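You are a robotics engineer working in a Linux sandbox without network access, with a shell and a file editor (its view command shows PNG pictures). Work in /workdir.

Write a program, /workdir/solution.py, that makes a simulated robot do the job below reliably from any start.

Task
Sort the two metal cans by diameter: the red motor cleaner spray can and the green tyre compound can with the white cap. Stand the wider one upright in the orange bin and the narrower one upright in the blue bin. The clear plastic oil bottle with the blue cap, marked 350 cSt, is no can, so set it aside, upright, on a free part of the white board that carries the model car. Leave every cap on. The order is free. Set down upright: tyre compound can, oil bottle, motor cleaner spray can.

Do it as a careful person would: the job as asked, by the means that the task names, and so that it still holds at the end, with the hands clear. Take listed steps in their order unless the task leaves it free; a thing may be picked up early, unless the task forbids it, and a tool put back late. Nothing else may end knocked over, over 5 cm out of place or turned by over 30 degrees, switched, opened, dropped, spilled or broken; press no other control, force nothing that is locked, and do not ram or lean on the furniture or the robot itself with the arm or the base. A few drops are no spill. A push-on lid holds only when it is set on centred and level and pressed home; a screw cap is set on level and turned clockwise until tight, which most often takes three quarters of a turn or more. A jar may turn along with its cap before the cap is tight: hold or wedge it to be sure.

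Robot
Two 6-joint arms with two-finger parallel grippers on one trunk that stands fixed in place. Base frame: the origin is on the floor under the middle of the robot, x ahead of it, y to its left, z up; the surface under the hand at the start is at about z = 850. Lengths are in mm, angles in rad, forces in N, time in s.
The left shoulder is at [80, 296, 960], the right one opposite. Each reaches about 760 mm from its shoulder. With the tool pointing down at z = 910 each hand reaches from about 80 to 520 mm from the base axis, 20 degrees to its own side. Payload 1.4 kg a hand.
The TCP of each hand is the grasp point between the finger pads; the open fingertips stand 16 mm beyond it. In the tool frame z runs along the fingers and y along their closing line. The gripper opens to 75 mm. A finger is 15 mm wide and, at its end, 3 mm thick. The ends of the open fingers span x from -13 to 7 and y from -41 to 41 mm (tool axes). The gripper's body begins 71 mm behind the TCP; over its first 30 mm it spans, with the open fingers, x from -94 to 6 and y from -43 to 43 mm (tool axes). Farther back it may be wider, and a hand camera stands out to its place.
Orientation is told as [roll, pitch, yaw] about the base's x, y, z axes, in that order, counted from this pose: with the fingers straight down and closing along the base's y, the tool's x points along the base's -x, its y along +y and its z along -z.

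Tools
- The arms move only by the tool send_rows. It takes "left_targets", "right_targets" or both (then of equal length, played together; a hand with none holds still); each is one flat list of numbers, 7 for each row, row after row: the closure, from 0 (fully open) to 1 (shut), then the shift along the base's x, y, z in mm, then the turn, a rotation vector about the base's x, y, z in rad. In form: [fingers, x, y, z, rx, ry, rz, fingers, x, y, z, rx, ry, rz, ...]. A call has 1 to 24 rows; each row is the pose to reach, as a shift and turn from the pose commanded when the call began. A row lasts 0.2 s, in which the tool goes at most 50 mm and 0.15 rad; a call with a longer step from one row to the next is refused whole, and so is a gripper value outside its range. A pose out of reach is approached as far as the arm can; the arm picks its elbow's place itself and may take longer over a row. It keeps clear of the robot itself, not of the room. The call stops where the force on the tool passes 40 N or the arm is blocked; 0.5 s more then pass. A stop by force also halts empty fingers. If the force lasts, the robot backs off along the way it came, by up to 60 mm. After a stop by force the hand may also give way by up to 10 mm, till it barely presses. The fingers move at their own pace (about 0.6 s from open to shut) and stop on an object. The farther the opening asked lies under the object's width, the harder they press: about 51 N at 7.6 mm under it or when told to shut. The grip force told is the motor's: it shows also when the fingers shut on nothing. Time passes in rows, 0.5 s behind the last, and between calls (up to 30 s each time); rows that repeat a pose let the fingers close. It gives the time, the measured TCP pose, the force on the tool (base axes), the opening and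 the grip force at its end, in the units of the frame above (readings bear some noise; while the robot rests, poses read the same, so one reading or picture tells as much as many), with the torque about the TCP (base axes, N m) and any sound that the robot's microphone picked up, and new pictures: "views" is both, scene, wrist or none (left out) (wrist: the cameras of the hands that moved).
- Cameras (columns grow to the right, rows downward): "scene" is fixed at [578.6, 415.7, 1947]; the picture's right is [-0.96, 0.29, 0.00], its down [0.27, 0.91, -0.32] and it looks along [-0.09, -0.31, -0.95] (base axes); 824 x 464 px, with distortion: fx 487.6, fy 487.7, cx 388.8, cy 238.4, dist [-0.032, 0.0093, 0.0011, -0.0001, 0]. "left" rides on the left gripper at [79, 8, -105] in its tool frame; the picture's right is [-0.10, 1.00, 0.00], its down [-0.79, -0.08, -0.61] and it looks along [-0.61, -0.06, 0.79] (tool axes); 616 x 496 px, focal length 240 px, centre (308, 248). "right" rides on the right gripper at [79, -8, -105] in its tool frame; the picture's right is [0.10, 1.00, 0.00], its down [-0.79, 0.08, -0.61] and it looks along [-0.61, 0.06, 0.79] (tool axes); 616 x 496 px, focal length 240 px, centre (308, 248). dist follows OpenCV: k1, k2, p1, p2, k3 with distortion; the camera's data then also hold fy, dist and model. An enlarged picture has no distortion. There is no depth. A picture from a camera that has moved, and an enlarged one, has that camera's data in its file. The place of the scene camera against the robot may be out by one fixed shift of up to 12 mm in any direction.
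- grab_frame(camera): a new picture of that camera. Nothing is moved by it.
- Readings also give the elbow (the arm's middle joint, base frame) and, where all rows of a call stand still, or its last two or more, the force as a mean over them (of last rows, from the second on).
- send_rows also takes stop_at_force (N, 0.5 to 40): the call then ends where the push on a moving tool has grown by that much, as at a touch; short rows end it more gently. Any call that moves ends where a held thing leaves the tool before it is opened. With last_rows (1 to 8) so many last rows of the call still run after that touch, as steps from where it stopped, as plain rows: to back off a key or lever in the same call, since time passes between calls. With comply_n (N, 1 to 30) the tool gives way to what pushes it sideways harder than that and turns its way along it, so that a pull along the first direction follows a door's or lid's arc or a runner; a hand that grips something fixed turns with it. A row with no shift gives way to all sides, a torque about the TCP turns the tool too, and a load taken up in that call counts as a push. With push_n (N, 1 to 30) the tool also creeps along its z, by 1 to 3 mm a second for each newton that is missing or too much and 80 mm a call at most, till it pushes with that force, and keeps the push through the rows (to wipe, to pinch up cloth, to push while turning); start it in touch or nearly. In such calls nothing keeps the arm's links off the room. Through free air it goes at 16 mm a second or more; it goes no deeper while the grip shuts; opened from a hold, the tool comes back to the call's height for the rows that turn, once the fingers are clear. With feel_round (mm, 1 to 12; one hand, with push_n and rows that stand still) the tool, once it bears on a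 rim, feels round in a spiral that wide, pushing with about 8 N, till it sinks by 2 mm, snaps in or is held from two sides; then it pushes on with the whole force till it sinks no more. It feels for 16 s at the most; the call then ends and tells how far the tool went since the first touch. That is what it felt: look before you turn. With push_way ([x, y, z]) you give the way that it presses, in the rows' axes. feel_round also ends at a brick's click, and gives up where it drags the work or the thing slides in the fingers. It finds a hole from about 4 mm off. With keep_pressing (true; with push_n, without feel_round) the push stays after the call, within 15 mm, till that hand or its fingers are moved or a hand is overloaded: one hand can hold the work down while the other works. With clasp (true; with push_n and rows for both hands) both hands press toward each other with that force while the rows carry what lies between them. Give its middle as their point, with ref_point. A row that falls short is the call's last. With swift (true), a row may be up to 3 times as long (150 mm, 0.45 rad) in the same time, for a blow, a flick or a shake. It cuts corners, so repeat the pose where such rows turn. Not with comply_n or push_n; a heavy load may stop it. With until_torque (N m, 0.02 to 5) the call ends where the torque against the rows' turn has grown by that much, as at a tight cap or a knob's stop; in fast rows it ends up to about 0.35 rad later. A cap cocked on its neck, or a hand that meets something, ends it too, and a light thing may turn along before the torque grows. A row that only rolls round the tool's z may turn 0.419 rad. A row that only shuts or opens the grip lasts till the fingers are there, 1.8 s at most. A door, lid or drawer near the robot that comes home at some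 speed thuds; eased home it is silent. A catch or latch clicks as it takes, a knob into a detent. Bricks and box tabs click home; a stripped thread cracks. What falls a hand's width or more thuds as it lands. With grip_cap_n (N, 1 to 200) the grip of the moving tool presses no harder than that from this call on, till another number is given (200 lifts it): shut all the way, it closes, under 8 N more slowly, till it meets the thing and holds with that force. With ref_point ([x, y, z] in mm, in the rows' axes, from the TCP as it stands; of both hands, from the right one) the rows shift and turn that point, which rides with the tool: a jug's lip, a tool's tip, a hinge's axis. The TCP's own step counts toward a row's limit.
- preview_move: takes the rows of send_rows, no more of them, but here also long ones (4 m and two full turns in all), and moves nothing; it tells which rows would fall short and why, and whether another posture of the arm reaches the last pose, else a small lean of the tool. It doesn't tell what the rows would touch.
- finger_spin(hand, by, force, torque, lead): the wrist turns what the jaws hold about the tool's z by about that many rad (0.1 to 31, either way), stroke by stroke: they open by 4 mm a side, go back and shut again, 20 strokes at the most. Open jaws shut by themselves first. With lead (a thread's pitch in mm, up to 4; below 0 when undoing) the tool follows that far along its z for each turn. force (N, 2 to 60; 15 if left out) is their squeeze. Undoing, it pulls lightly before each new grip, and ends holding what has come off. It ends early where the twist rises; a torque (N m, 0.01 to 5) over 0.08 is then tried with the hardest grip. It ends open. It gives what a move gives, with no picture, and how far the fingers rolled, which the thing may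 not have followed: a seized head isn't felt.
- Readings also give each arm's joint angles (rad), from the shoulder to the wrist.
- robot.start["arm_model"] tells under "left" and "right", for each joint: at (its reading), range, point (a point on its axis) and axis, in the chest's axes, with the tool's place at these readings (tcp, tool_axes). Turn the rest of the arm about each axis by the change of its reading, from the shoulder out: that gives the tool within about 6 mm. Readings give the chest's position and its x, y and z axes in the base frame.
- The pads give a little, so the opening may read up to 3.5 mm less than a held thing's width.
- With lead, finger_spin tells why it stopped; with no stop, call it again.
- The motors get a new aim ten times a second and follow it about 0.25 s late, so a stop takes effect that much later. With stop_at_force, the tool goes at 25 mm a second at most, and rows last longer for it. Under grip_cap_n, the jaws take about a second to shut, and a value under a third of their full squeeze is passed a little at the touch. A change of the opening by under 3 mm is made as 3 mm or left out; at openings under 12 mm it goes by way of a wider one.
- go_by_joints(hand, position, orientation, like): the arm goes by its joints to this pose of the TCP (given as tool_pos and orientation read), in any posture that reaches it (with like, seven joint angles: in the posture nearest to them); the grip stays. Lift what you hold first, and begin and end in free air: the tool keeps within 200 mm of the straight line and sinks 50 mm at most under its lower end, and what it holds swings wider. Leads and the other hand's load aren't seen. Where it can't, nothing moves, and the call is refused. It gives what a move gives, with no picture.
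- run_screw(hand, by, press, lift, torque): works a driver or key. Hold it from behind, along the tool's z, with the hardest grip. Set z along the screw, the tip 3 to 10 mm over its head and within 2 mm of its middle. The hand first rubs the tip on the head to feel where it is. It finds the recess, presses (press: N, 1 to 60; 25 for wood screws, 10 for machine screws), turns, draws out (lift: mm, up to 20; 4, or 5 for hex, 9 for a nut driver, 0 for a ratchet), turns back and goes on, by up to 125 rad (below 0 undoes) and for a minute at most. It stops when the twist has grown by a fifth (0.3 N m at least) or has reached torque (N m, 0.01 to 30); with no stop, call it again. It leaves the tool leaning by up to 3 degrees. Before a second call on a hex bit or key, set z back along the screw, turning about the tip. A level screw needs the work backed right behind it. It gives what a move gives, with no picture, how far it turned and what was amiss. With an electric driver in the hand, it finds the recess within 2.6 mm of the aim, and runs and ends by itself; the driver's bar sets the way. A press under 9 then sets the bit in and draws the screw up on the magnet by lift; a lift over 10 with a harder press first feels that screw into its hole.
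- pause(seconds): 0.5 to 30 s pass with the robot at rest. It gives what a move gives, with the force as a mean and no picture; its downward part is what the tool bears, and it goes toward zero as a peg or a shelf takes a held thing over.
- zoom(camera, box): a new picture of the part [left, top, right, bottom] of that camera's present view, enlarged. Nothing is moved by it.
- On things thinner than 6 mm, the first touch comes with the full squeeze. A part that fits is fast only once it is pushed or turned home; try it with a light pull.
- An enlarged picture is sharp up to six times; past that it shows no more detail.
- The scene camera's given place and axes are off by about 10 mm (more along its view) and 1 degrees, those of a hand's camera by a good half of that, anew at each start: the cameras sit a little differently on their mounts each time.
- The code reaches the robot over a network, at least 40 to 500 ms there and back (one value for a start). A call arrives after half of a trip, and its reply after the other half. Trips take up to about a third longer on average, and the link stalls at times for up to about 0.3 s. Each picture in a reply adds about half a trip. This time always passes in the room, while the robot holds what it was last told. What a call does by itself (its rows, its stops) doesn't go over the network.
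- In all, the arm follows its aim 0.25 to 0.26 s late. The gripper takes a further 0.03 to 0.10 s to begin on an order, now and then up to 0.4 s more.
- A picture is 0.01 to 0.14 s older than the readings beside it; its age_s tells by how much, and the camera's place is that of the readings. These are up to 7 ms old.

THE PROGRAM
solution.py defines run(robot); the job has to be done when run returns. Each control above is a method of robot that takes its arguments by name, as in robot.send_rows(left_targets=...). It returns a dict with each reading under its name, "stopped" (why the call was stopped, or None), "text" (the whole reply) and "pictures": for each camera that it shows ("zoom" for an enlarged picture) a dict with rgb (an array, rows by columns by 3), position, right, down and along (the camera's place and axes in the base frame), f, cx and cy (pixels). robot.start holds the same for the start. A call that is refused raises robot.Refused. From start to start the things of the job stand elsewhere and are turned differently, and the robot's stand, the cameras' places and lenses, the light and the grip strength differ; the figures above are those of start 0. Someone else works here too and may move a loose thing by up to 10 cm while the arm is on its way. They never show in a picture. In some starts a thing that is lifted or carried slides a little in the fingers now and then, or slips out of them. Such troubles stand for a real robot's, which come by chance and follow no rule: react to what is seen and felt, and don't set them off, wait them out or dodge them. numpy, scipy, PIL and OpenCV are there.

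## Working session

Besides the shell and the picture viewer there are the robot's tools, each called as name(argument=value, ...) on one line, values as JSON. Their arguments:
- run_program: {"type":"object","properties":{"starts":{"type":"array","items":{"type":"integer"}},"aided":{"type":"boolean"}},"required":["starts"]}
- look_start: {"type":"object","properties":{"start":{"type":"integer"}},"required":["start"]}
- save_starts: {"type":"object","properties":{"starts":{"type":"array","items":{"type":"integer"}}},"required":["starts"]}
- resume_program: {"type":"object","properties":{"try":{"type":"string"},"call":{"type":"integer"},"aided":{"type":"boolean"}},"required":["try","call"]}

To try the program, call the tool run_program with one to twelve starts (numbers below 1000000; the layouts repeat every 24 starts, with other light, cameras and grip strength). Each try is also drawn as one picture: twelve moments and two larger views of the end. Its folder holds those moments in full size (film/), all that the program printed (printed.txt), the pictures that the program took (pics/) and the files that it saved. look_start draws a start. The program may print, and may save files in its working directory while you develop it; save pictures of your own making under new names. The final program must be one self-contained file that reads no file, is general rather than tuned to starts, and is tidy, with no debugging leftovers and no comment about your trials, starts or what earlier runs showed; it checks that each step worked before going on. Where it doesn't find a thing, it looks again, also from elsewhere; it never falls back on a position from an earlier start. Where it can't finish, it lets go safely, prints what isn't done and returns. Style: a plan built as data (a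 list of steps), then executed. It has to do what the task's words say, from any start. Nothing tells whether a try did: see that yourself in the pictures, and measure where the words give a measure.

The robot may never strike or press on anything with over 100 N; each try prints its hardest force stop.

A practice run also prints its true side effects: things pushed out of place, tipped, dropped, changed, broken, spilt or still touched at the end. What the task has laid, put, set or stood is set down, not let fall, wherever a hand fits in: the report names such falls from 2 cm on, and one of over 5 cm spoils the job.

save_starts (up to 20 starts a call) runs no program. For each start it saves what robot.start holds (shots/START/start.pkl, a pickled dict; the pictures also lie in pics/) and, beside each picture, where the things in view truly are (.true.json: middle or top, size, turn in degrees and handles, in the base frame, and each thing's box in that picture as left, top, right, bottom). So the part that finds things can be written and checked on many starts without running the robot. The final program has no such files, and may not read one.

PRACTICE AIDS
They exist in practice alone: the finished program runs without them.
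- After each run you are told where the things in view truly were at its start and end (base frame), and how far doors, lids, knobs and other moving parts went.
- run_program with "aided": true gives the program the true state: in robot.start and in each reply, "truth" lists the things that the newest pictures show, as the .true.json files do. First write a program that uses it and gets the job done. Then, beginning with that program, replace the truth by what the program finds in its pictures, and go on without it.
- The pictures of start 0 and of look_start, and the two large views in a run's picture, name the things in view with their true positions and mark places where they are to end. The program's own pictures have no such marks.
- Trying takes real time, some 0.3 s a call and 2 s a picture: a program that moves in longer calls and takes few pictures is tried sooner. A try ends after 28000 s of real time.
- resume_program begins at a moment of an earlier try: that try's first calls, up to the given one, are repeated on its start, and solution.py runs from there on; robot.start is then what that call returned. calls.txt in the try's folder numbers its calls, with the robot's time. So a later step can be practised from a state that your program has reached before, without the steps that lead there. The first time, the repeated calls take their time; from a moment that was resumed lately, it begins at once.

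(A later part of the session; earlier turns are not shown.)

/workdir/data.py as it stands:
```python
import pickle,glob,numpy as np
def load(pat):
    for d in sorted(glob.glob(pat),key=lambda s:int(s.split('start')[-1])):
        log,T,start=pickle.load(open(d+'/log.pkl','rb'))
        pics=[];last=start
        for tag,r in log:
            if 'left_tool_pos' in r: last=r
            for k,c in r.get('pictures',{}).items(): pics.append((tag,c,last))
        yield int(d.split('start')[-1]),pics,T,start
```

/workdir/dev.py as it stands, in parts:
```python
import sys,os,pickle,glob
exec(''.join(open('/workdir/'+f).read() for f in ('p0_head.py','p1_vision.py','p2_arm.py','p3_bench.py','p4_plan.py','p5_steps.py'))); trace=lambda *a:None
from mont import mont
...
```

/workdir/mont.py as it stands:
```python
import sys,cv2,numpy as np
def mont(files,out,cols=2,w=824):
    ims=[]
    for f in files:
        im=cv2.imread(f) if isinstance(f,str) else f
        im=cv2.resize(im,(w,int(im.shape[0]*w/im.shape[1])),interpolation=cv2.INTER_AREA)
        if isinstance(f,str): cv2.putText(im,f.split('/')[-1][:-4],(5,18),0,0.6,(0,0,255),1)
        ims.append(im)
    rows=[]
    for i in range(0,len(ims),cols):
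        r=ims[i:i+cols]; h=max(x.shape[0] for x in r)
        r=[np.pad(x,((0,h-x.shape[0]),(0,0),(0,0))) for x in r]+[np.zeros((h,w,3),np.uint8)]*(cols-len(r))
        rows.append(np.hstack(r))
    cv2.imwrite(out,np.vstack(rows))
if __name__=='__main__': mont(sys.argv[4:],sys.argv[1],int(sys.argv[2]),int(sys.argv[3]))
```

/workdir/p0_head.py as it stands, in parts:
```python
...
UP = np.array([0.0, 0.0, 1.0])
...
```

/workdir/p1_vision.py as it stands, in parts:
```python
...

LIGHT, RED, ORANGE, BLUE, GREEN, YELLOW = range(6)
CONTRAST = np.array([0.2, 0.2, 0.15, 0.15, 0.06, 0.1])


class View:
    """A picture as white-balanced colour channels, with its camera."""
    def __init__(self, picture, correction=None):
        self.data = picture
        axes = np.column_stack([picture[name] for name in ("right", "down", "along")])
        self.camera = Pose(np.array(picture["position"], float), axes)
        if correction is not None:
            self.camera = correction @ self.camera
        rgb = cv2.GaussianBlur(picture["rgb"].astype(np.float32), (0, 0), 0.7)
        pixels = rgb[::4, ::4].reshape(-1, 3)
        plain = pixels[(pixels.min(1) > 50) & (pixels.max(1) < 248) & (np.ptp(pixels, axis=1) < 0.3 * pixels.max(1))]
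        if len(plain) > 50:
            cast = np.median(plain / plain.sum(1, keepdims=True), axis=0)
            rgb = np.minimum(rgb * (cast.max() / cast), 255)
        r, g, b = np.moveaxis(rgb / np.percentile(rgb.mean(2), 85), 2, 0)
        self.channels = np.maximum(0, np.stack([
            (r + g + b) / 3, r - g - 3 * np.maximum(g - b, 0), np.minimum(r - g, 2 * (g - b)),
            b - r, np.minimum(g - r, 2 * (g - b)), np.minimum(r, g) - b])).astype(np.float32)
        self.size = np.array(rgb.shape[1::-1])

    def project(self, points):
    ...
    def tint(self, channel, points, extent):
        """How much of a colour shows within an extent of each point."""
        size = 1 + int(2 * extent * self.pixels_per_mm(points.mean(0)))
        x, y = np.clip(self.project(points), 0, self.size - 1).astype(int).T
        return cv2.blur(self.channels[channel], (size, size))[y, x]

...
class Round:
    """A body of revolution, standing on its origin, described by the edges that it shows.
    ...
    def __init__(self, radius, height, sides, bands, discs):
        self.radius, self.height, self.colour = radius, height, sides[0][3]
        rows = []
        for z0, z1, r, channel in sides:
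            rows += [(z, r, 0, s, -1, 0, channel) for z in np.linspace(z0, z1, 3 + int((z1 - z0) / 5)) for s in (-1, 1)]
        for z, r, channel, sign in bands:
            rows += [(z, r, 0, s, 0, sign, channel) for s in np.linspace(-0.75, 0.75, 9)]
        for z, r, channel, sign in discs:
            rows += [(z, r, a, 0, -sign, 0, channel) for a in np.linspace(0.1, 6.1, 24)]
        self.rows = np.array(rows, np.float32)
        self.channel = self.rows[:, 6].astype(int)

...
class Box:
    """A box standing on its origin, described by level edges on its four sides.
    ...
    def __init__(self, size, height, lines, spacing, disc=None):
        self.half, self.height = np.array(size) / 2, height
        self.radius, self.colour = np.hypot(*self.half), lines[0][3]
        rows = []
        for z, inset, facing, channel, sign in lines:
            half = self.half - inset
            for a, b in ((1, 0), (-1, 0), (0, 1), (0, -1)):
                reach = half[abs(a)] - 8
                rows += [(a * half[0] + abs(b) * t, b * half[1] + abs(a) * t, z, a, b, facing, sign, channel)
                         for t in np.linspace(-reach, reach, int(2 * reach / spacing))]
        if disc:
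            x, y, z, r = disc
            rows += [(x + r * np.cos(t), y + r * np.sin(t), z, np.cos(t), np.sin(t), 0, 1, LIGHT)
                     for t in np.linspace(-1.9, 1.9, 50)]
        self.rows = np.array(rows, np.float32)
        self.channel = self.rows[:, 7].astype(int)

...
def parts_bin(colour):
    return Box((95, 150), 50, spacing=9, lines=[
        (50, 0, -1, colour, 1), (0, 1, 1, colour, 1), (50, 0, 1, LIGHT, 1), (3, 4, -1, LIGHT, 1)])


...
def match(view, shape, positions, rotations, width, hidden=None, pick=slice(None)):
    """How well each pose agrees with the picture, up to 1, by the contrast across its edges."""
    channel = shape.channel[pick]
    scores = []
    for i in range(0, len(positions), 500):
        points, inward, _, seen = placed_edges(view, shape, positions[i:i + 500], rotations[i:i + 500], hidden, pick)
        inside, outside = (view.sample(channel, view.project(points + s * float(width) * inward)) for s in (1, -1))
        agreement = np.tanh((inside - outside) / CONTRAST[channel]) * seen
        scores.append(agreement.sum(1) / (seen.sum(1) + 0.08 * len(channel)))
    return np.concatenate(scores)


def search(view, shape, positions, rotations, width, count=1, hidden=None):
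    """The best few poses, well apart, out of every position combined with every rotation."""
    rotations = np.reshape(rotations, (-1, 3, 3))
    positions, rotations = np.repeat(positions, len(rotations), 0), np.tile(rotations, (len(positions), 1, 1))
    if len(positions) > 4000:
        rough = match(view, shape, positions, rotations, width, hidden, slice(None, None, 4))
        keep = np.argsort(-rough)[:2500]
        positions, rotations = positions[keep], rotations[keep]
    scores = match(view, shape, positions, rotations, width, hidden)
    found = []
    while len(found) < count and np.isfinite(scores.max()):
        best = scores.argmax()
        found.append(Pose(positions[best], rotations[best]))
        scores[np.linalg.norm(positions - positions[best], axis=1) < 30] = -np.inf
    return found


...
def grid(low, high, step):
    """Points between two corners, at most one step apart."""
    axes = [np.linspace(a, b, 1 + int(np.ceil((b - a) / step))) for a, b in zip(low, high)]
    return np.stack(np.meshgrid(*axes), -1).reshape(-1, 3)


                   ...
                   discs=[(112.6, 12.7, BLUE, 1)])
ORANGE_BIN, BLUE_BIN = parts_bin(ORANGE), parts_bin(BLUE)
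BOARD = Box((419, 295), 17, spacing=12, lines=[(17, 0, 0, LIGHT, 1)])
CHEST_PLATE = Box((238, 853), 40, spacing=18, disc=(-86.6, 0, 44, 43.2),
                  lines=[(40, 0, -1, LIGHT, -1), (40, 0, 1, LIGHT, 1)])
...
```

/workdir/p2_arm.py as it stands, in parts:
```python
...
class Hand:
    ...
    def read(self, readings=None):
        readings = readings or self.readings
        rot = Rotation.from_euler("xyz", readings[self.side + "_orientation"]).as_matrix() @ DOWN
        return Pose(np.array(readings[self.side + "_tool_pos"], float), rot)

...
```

View /workdir/v/a.png

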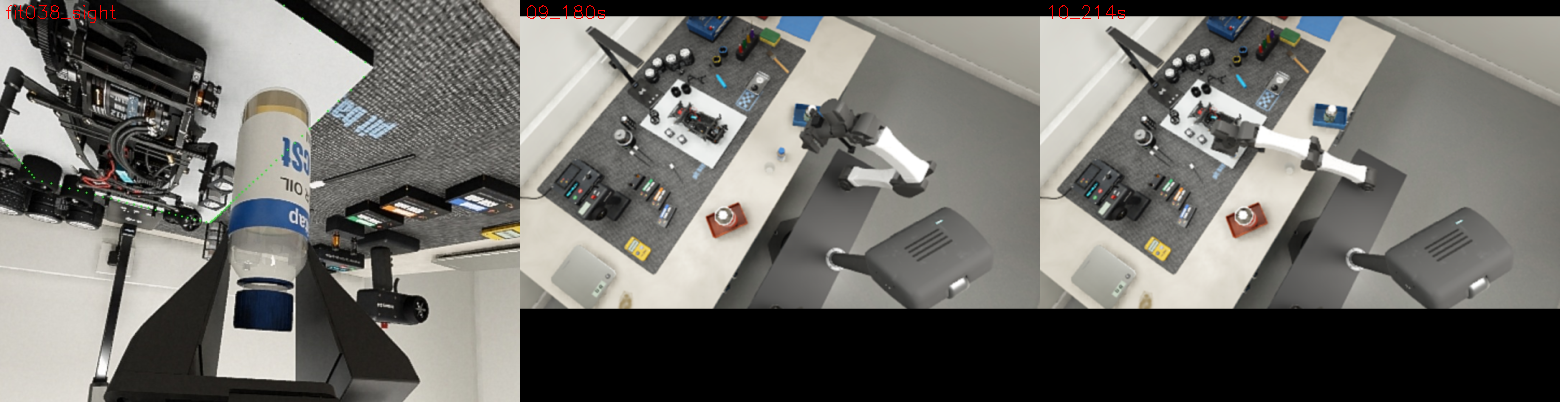

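```bash
cd /workdir; tr() { grep -v '^spots\|^board\|^miss\|^mount\|^send\|^load' runs/$1/trace.txt | cut -c1-130; }; tr 010_start1 | grep -A14 'step carry tyre'; tr 010_start1 | grep 'inspect blue' | awk '{print $4,$5,$6,$NF}' | tr '\n' ';'; echo; tr 010_start4 | grep -A14 'step carry oil' | grep -v inspect; for s in 5 7; do tr 010_start$s | grep 'move.*grasp' ; done;  python3 mont.py v/a.png 3 480 runs/010_start4/fit022* runs/010_start4/fit024* runs/010_start4/fit028* | tail -1
```

```text
step carry tyre compound can
route [519. -40. 992.] [334. -99. 992.] [334. -99. 992.] 19
sight 37 blue bin off [-36.9 -26.2  -2.9] [-2.9  5.4 -1.8] score 0.19 err [-25.5  11.9   5.2] [-0.6 -9.5 -1.8]
inspect blue bin [363.46 -89.28 848.33] [ 0.   -0.01  1.  ] 0.1
inspect blue bin [ 648.43 -107.4   849.96] [-0. -0.  1.] 0.17
inspect blue bin [323.   -93.3  849.69] [ 0. -0.  1.] 0.45
inspect blue bin [ 627.04 -617.16  850.  ] [-0. -0.  1.] 0.23
inspect blue bin [320.8 -10.  850. ] [-0.  0.  1.] 0.19
inspect blue bin [318.11 -43.31 849.9 ] [0. 0. 1.] 0.23
route [333. -98. 996.] [ 279. -117.  996.] [ 279. -117.  994.] 25
sight 39 blue bin off [ 4.7 -7.2 -5.7] [-1.7 -0.   1.5] score 0.62 err [  0.8  16.2 -13.6] [-0.7 -4.2  2.2]
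step set_down tyre compound can
sight 41 blue bin off [-2.1  2.5  0.7] [ 0.1  0.6 -0.1] score 0.6 err [  1.3  13.8 -13.1] [-0.4 -4.6  1.9]
sight 43 blue bin off [ 0.3  0.8 -0.8] [ 0.1 -0.1  0.1] score 0.56 err [  1.3  13.3 -14. ] [-0.4 -4.5  2. ]
touch 16.49 [2.92 1.32 3.4 ]

step carry oil bottle
route [ 377.  139. 1004.] [ 602.  106. 1004.] [ 602.  106. 1001.] 25
sight 22 white boar off [-1.5  2.1  1.2] [-0.1 -0.2  1.5] score 0.21 err [ 0.4 -4.4 -6.2] [ 0.3 -4.1  1.6]
route [ 601.  106. 1002.] [ 599.   98. 1002.] [ 599.   98. 1002.] 25
sight 24 white boar off [ 5.5 -0.7  5.6] [ 0.2 -0.8  0.2] score 0.5 err [ 3.6 -5.5 -6.8] [-0.3 -3.6  0.4]
step set_down oil bottle
sight 26 white boar off [-0.2  3.  -4.4] [-0.1 -0.6 -0.2] score 0.29 err [-2.  -9.1 -9.7] [-0.4 -3.   0.2]
sight 28 white boar off [-2.   4.1 -2.7] [ 0.2 -0.5 -0.2] score 0.26 err [-2.4 -9.4 -7.5] [-0.2 -3.2  0. ]
sight 30 white boar off [ 3.3  6.9 -1.4] [-0.1 -1.2  0.9] score 0.23 err [  2.1 -10.2 -11.9] [ 0.4 -2.4  1. ]
touch 24.38 [-9.61  2.87 -2.76]
touch 0.32 [-6.94  1.67 -3.12]
step withdraw oil bottle
route [ 522.  122. 1130.] [ 170.  540. 1130.] [ 170.  540. 1130.] 25
step confirm oil bottle
move left pitch 0.66 grasp [517.8 283.2 972.2] swing -0.0 target [374.9 283.7 852.8] cost 0.0
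move right pitch 0.68 grasp [526.1 -74.  904.2] swing 0.02 target [ 332.4 -140.8  852.6] cost 2.4
move right pitch 0.67 grasp [525.  -75.1 904.3] swing 0.05 target [ 332.6 -140.9  852.4] cost 2.2
move left pitch 0.74 grasp [374.4  40.  912.4] swing 0.0 target [641.2 210.1 868.3] cost 6.6
move left pitch 0.7 grasp [517.1 276.6 972.2] swing 0.01 target [479.9 388.9 852.8] cost 0.0
move right pitch 0.66 grasp [522.6 -28.5 903.9] swing -0.0 target [401.6  46.3 851.9] cost 2.7
move right pitch 0.66 grasp [521.3 -27.5 903.9] swing 0.06 target [401.6  46.4 851.5] cost 2.7
move left pitch 0.65 grasp [529.7  67.1 912.2] swing 0.0 target [635.8 259.1 867.5] cost 12.8grep: runs/\n/trace.txt: No such file or directory
```

View /workdir/v/a.png

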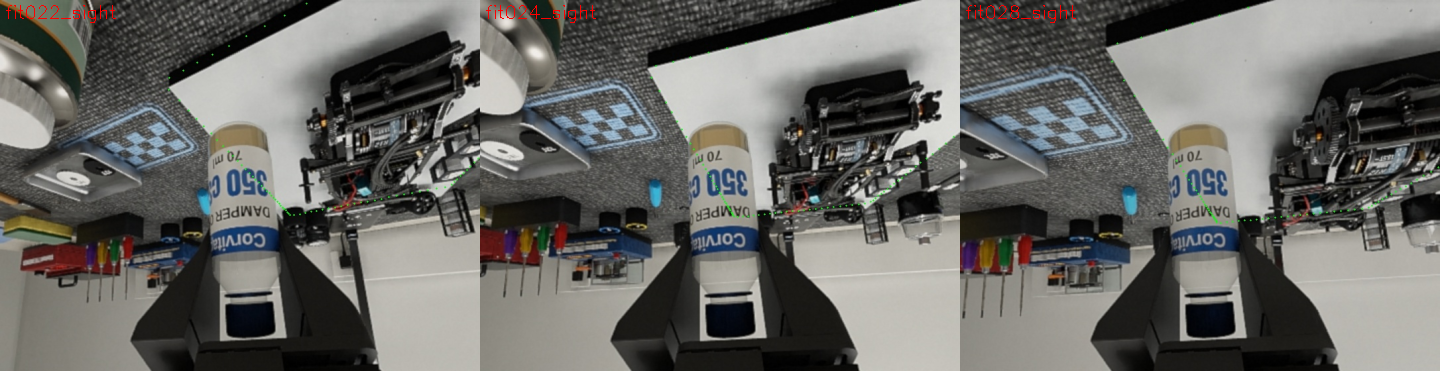

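```bash
cd /workdir; cat > t8.py <<'E'
from dev import *
import json
ims=[]
for s in range(1,9):
    d=f'runs/010_start{s}/pics'; f=sorted(glob.glob(d+'/*_scene.json'))[1]
    c=json.load(open(f)); c['rgb']=cv2.imread(f[:-5]+'.png')[...,::-1]
    if s==1: print(f,{k:v for k,v in c.items() if k!='rgb'})
    T=[t for t in json.load(open(f'shots/{s}/pics/000_scene.true.json'))['things'] if t['name']=='set-up board'][0]
    c={**c,**c.get('camera',{})}
    v=View(c); q=v.project(np.array([400,T['centre'][1]+20,870.]))
    ims.append(cv2.resize(cv2.getRectSubPix(np.ascontiguousarray(c['rgb'][...,::-1]),(130,130),tuple(map(float,q))),None,fx=3,fy=3,interpolation=cv2.INTER_CUBIC))
cv2.imwrite('v/a.png',np.vstack([np.hstack(ims[:4]),np.hstack(ims[4:])]))
E
python3 t8.py
```

```text
runs/010_start1/pics/011_scene.json {'position': [770.8, 240.7, 1955.4], 'right': [-0.2891, 0.9573, 0.0], 'down': [0.9206, 0.2781, -0.2743], 'along': [-0.2626, -0.0793, -0.9616], 'f': 384.4, 'cx': 388.8, 'cy': 238.4, 'fy': 384.4, 'dist': [-0.032, 0.0093, 0.0011, -0.0001, 0], 'model': 'radial', 'age_s': 0.117}
```

View /workdir/v/a.png

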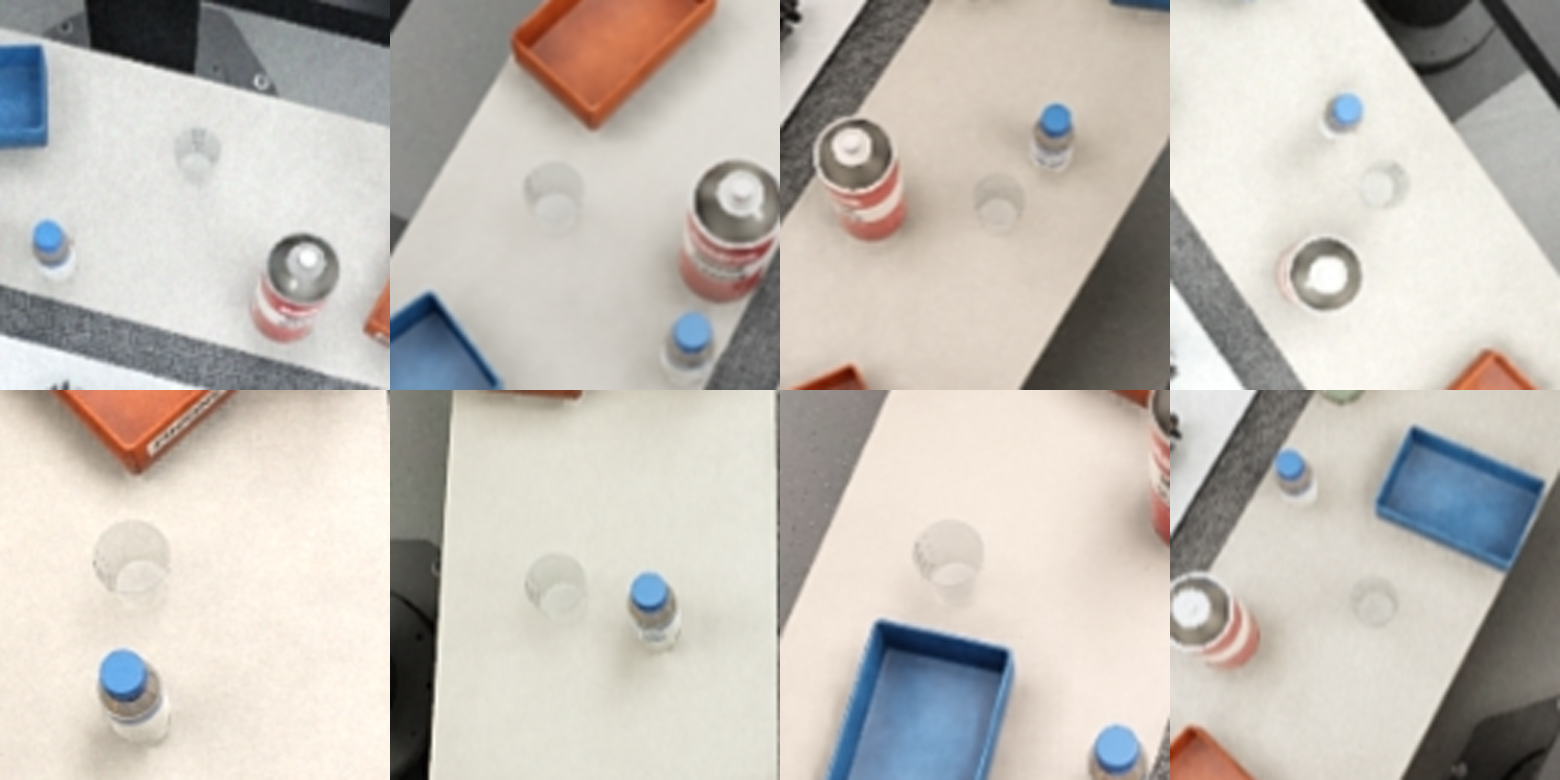

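```bash
cd /workdir; mkdir -p old1; cp p*.py old1/; python3 - <<'E'
s=open('p1_vision.py').read()
s=s.replace('''LIGHT, RED, ORANGE, BLUE, GREEN, YELLOW = range(6)
CONTRAST = np.array([0.2, 0.2, 0.15, 0.15, 0.06, 0.1])
''','''LIGHT, RED, ORANGE, BLUE, GREEN, YELLOW, HAZE = range(7)
CONTRAST = np.array([0.2, 0.2, 0.15, 0.15, 0.06, 0.1, 0.04])
''')
s=s.replace('''        self.channels = np.maximum(0, np.stack([
            (r + g + b) / 3, r - g - 3 * np.maximum(g - b, 0), np.minimum(r - g, 2 * (g - b)),
            b - r, np.minimum(g - r, 2 * (g - b)), np.minimum(r, g) - b])).astype(np.float32)
''','''        light = (r + g + b) / 3
        bare = cv2.erode(light, np.ones((7, 7))) > 0.62
        self.channels = np.maximum(0, np.stack([
            light, r - g - 3 * np.maximum(g - b, 0), np.minimum(r - g, 2 * (g - b)), b - r,
            np.minimum(g - r, 2 * (g - b)), np.minimum(r, g) - b, bare * (1.3 - light)])).astype(np.float32)
''')
s=s.replace('''        self.radius, self.height, self.colour = radius, height, sides[0][3]
''','''        self.radius, self.height = radius, height
''')
s=s.replace('''        self.radius, self.colour = np.hypot(*self.half), lines[0][3]
''','''        self.radius = np.hypot(*self.half)
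''')
s=s.replace('''        scores.append(agreement.sum(1) / (seen.sum(1) + 0.08 * len(channel)))''','''        scores.append(agreement.sum(1) / (seen.sum(1) + doubt))''')
s=s.replace('''    channel = shape.channel[pick]
    scores = []
''','''    channel = shape.channel[pick]
    doubt = len(channel) * min(0.08, 9 / len(shape.channel))
    scores = []
''')
s=s.replace('''def search(view, shape, positions, rotations, width, count=1, hidden=None):
    """The best few poses, well apart, out of every position combined with every rotation."""
    rotations = np.reshape(rotations, (-1, 3, 3))
    positions, rotations = np.repeat(positions, len(rotations), 0), np.tile(rotations, (len(positions), 1, 1))
''','''def search(view, shape, points, rotations, width, count=1, hidden=None, height=0.0):
    """The best few poses, well apart, out of every point combined with every rotation.

    The points are those of the shape's axis at the given height.
    """
    rotations = np.reshape(rotations, (-1, 3, 3))
    points, rotations = np.repeat(points, len(rotations), 0), np.tile(rotations, (len(points), 1, 1))
    positions = points - height * rotations[:, :, 2]
''')
s=s.replace('''ORANGE_BIN, BLUE_BIN = parts_bin(ORANGE), parts_bin(BLUE)
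BOARD = Box((419, 295), 17, spacing=12, lines=[(17, 0, 0, LIGHT, 1)])
''','''CLEAR_CUP = Round(24, 58, sides=[], bands=[], discs=[(58, 23.5, HAZE, 1)])
ORANGE_BIN, BLUE_BIN = parts_bin(ORANGE), parts_bin(BLUE)
BOARD = Box((419, 295), 17, spacing=10, lines=[(17, 0, 0, LIGHT, 1), (3, 0, 1, LIGHT, -1)])
''')
open('p1_vision.py','w').write(s)
E
cat > t8.py <<'E'
from dev import *
import json
def pic(f):
    c=json.load(open(f)); c['rgb']=cv2.imread(f[:-5]+'.png')[...,::-1]; return c
if __name__=='__main__':
  for d in sorted(glob.glob('runs/010_start*'))+['runs/008_start0']:
    s=int(d.split('start')[1])
    for f in sorted(glob.glob(d+'/pics/*_scene.json'))[1::2]:
        v=View(pic(f))
        by=[t for t in json.load(open(f'shots/{s}/pics/000_scene.true.json'))['things'] if t['name']=='set-up board'][0]['centre'][1]
        out=[]
        for g in search(v,CLEAR_CUP,grid([270,-640,850],[560,640,850],3),np.eye(3),3,3):
            sc=match(v,CLEAR_CUP,g.pos[None],g.rot[None],3)[0]; out.append('%4d %4d %.2f'%(g.pos[0]-380,g.pos[1]-by-20,sc))
        print(s,' | '.join(out))
E
python3 t8.py
```

```text
1  120 -114 0.87 |   -8   -6 0.72 |  135  107 0.66
1  120 -114 0.88 |   -8   -6 0.75 |   45  251 0.73
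1  120 -114 0.89 |   -5   -6 0.72 | -101 -222 0.66
1  120 -114 0.88 |  -92 -225 0.76 |   -5   -6 0.71
1   -8   -6 0.73 |   63  143 0.60 |  147  191 0.55
1   -8   -6 0.72 |  147  191 0.63 |   57  143 0.56
1   -8   -6 0.74 |  147  191 0.63 |   45  143 0.56
2   -8 -202 0.64 |    3  -19 0.61 |  -95  340 0.51
2    3  -19 0.60 |  144 -121 0.55 |  -98  -58 0.50
3  114   91 0.73 |  171  766 0.71 |  -11   10 0.65
3  156  748 0.70 |   -5    1 0.66 |  -41  -55 0.54
4   -2  -74 0.85 |   96  240 0.68 |    9    0 0.67
4    9    0 0.77 |  -98   33 0.53 |   69  -95 0.48
4    6    0 0.72 |  -98   24 0.53 |  -53 -848 0.46
5  -14    7 0.71 |  -35 -118 0.66 |  -17  130 0.50
5  -14    7 0.73 |  -35 -118 0.67 |  -53 -256 0.50
5  -14    7 0.72 |  -32 -118 0.66 |  -53 -259 0.60
5  -35 -118 0.69 |  -14    4 0.67 |  -80   70 0.52
5  -14    4 0.66 |  -80   73 0.58 |    6  346 0.46
6    0  -11 0.68 |  129 -248 0.55 |   51  210 0.52
6    0  -11 0.69 | -101  498 0.55 |   66  -68 0.51
7  150 -147 0.75 |    3    0 0.58 |  141 -243 0.48
7  150 -147 0.72 |    3    0 0.57 |  132 -240 0.47
7    3    0 0.56 |  165  281 0.46 |  159  314 0.42
8   -2   15 0.76 |  132  -56 0.67 |   69  111 0.66
8   -2   15 0.76 |  132  -56 0.67 |  -68 -200 0.48
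0  102  -84 0.89 |    0  -21 0.67 |   60   83 0.58
0  102  -84 0.89 |    0  -21 0.70 |  147  -63 0.52
```

```bash
cd /workdir; python3 - <<'E'
s=open('p1_vision.py').read()
s=s.replace('''LIGHT, RED, ORANGE, BLUE, GREEN, YELLOW, HAZE = range(7)''','''LIGHT, RED, ORANGE, BLUE, GREEN, YELLOW, HAZE, BARE = range(8)''')
s=s.replace('''        bare = cv2.erode(light, np.ones((7, 7))) > 0.62
''','''        bare = cv2.erode(np.minimum(np.minimum(r, g), b), np.ones((5, 5))) > 0.62
''')
s=s.replace('''bare * (1.3 - light)])''','''2 - light, bare])''')
open('p1_vision.py','w').write(s)
s=open('t8.py').read()
s=s.replace('''        for g in search(v,CLEAR_CUP,grid([270,-640,850],[560,640,850],3),np.eye(3),3,3):''','''        P=grid([270,-640,850],[560,640,850],3); P=P[v.tint(BARE,P+58*UP,28)>0.93]
        for g in search(v,CLEAR_CUP,P,np.eye(3),3,3):''')
open('t8.py','w').write(s)
E
python3 t8.py | awk '{printf "%s ;; ", $0; if (NR%2==0) print ""}'
```

```text
1   -8   -6 0.72 | -110  314 0.37 | -110  212 0.35 ;; 1   -8   -6 0.75 | -110  158 0.37 | -110  434 0.30 ;; 
1   -5   -6 0.72 | -107  155 0.29 | -110  458 0.29 ;; 1   -5   -6 0.71 | -110  320 0.37 | -110  275 0.36 ;; 
1   -8   -6 0.73 | -110  320 0.38 | -110  359 0.37 ;; 1   -8   -6 0.72 | -107  152 0.40 | -110  296 0.35 ;; 
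1   -8   -6 0.74 | -110  323 0.41 | -110  287 0.38 ;; 2    3  -19 0.61 |  -92  472 0.36 |  -92  412 0.35 ;; 
2    3  -19 0.60 |  -92  472 0.37 |  -98  -37 0.36 ;; 3  -11   10 0.65 |  -62  -67 0.34 |   21  -49 0.27 ;; 
3   -5    1 0.66 |  -62  -67 0.35 |   21   16 0.25 ;; 4    9    0 0.67 |  -98  198 0.42 |   48  -74 0.41 ;; 
4    9    0 0.77 |  -98   33 0.53 |  -20    6 0.41 ;; 4    6    0 0.72 |  -98  216 0.39 |  -98  270 0.39 ;; 
5  -14    7 0.71 |  -35 -121 0.59 |  -50 -412 0.25 ;; 5  -14    7 0.73 |  -35 -121 0.59 |  -23  -22 0.25 ;; 
5  -14    7 0.72 |  -35 -121 0.58 |  -23  -22 0.25 ;; 5  -35 -121 0.63 |  -14  -10 0.33 |  105 -424 0.23 ;; 
5  -14  -10 0.36 |  -35  -40 0.23 |  -11  412 0.21 ;; 6    0  -11 0.68 |   72  -71 0.39 | -101  543 0.32 ;; 
6    0  -11 0.69 |   60  -71 0.37 | -101  543 0.35 ;; 7    3    0 0.58 |  -23  -18 0.16 |   12 -453 0.15 ;; 
7    3    0 0.57 |  -38 -297 0.15 |  -23  -18 0.14 ;; 7    3    0 0.56 |  -23  -18 0.16 |   12 -453 0.14 ;; 
8   -2   15 0.76 |   30   27 0.26 |   81  -41 0.22 ;; 8   -2   15 0.76 |   30   24 0.24 |   87  -29 0.20 ;; 
0    0  -21 0.67 | -101  329 0.42 | -101  425 0.40 ;; 0    0  -21 0.70 | -101  329 0.41 | -101  425 0.40 ;; 
```

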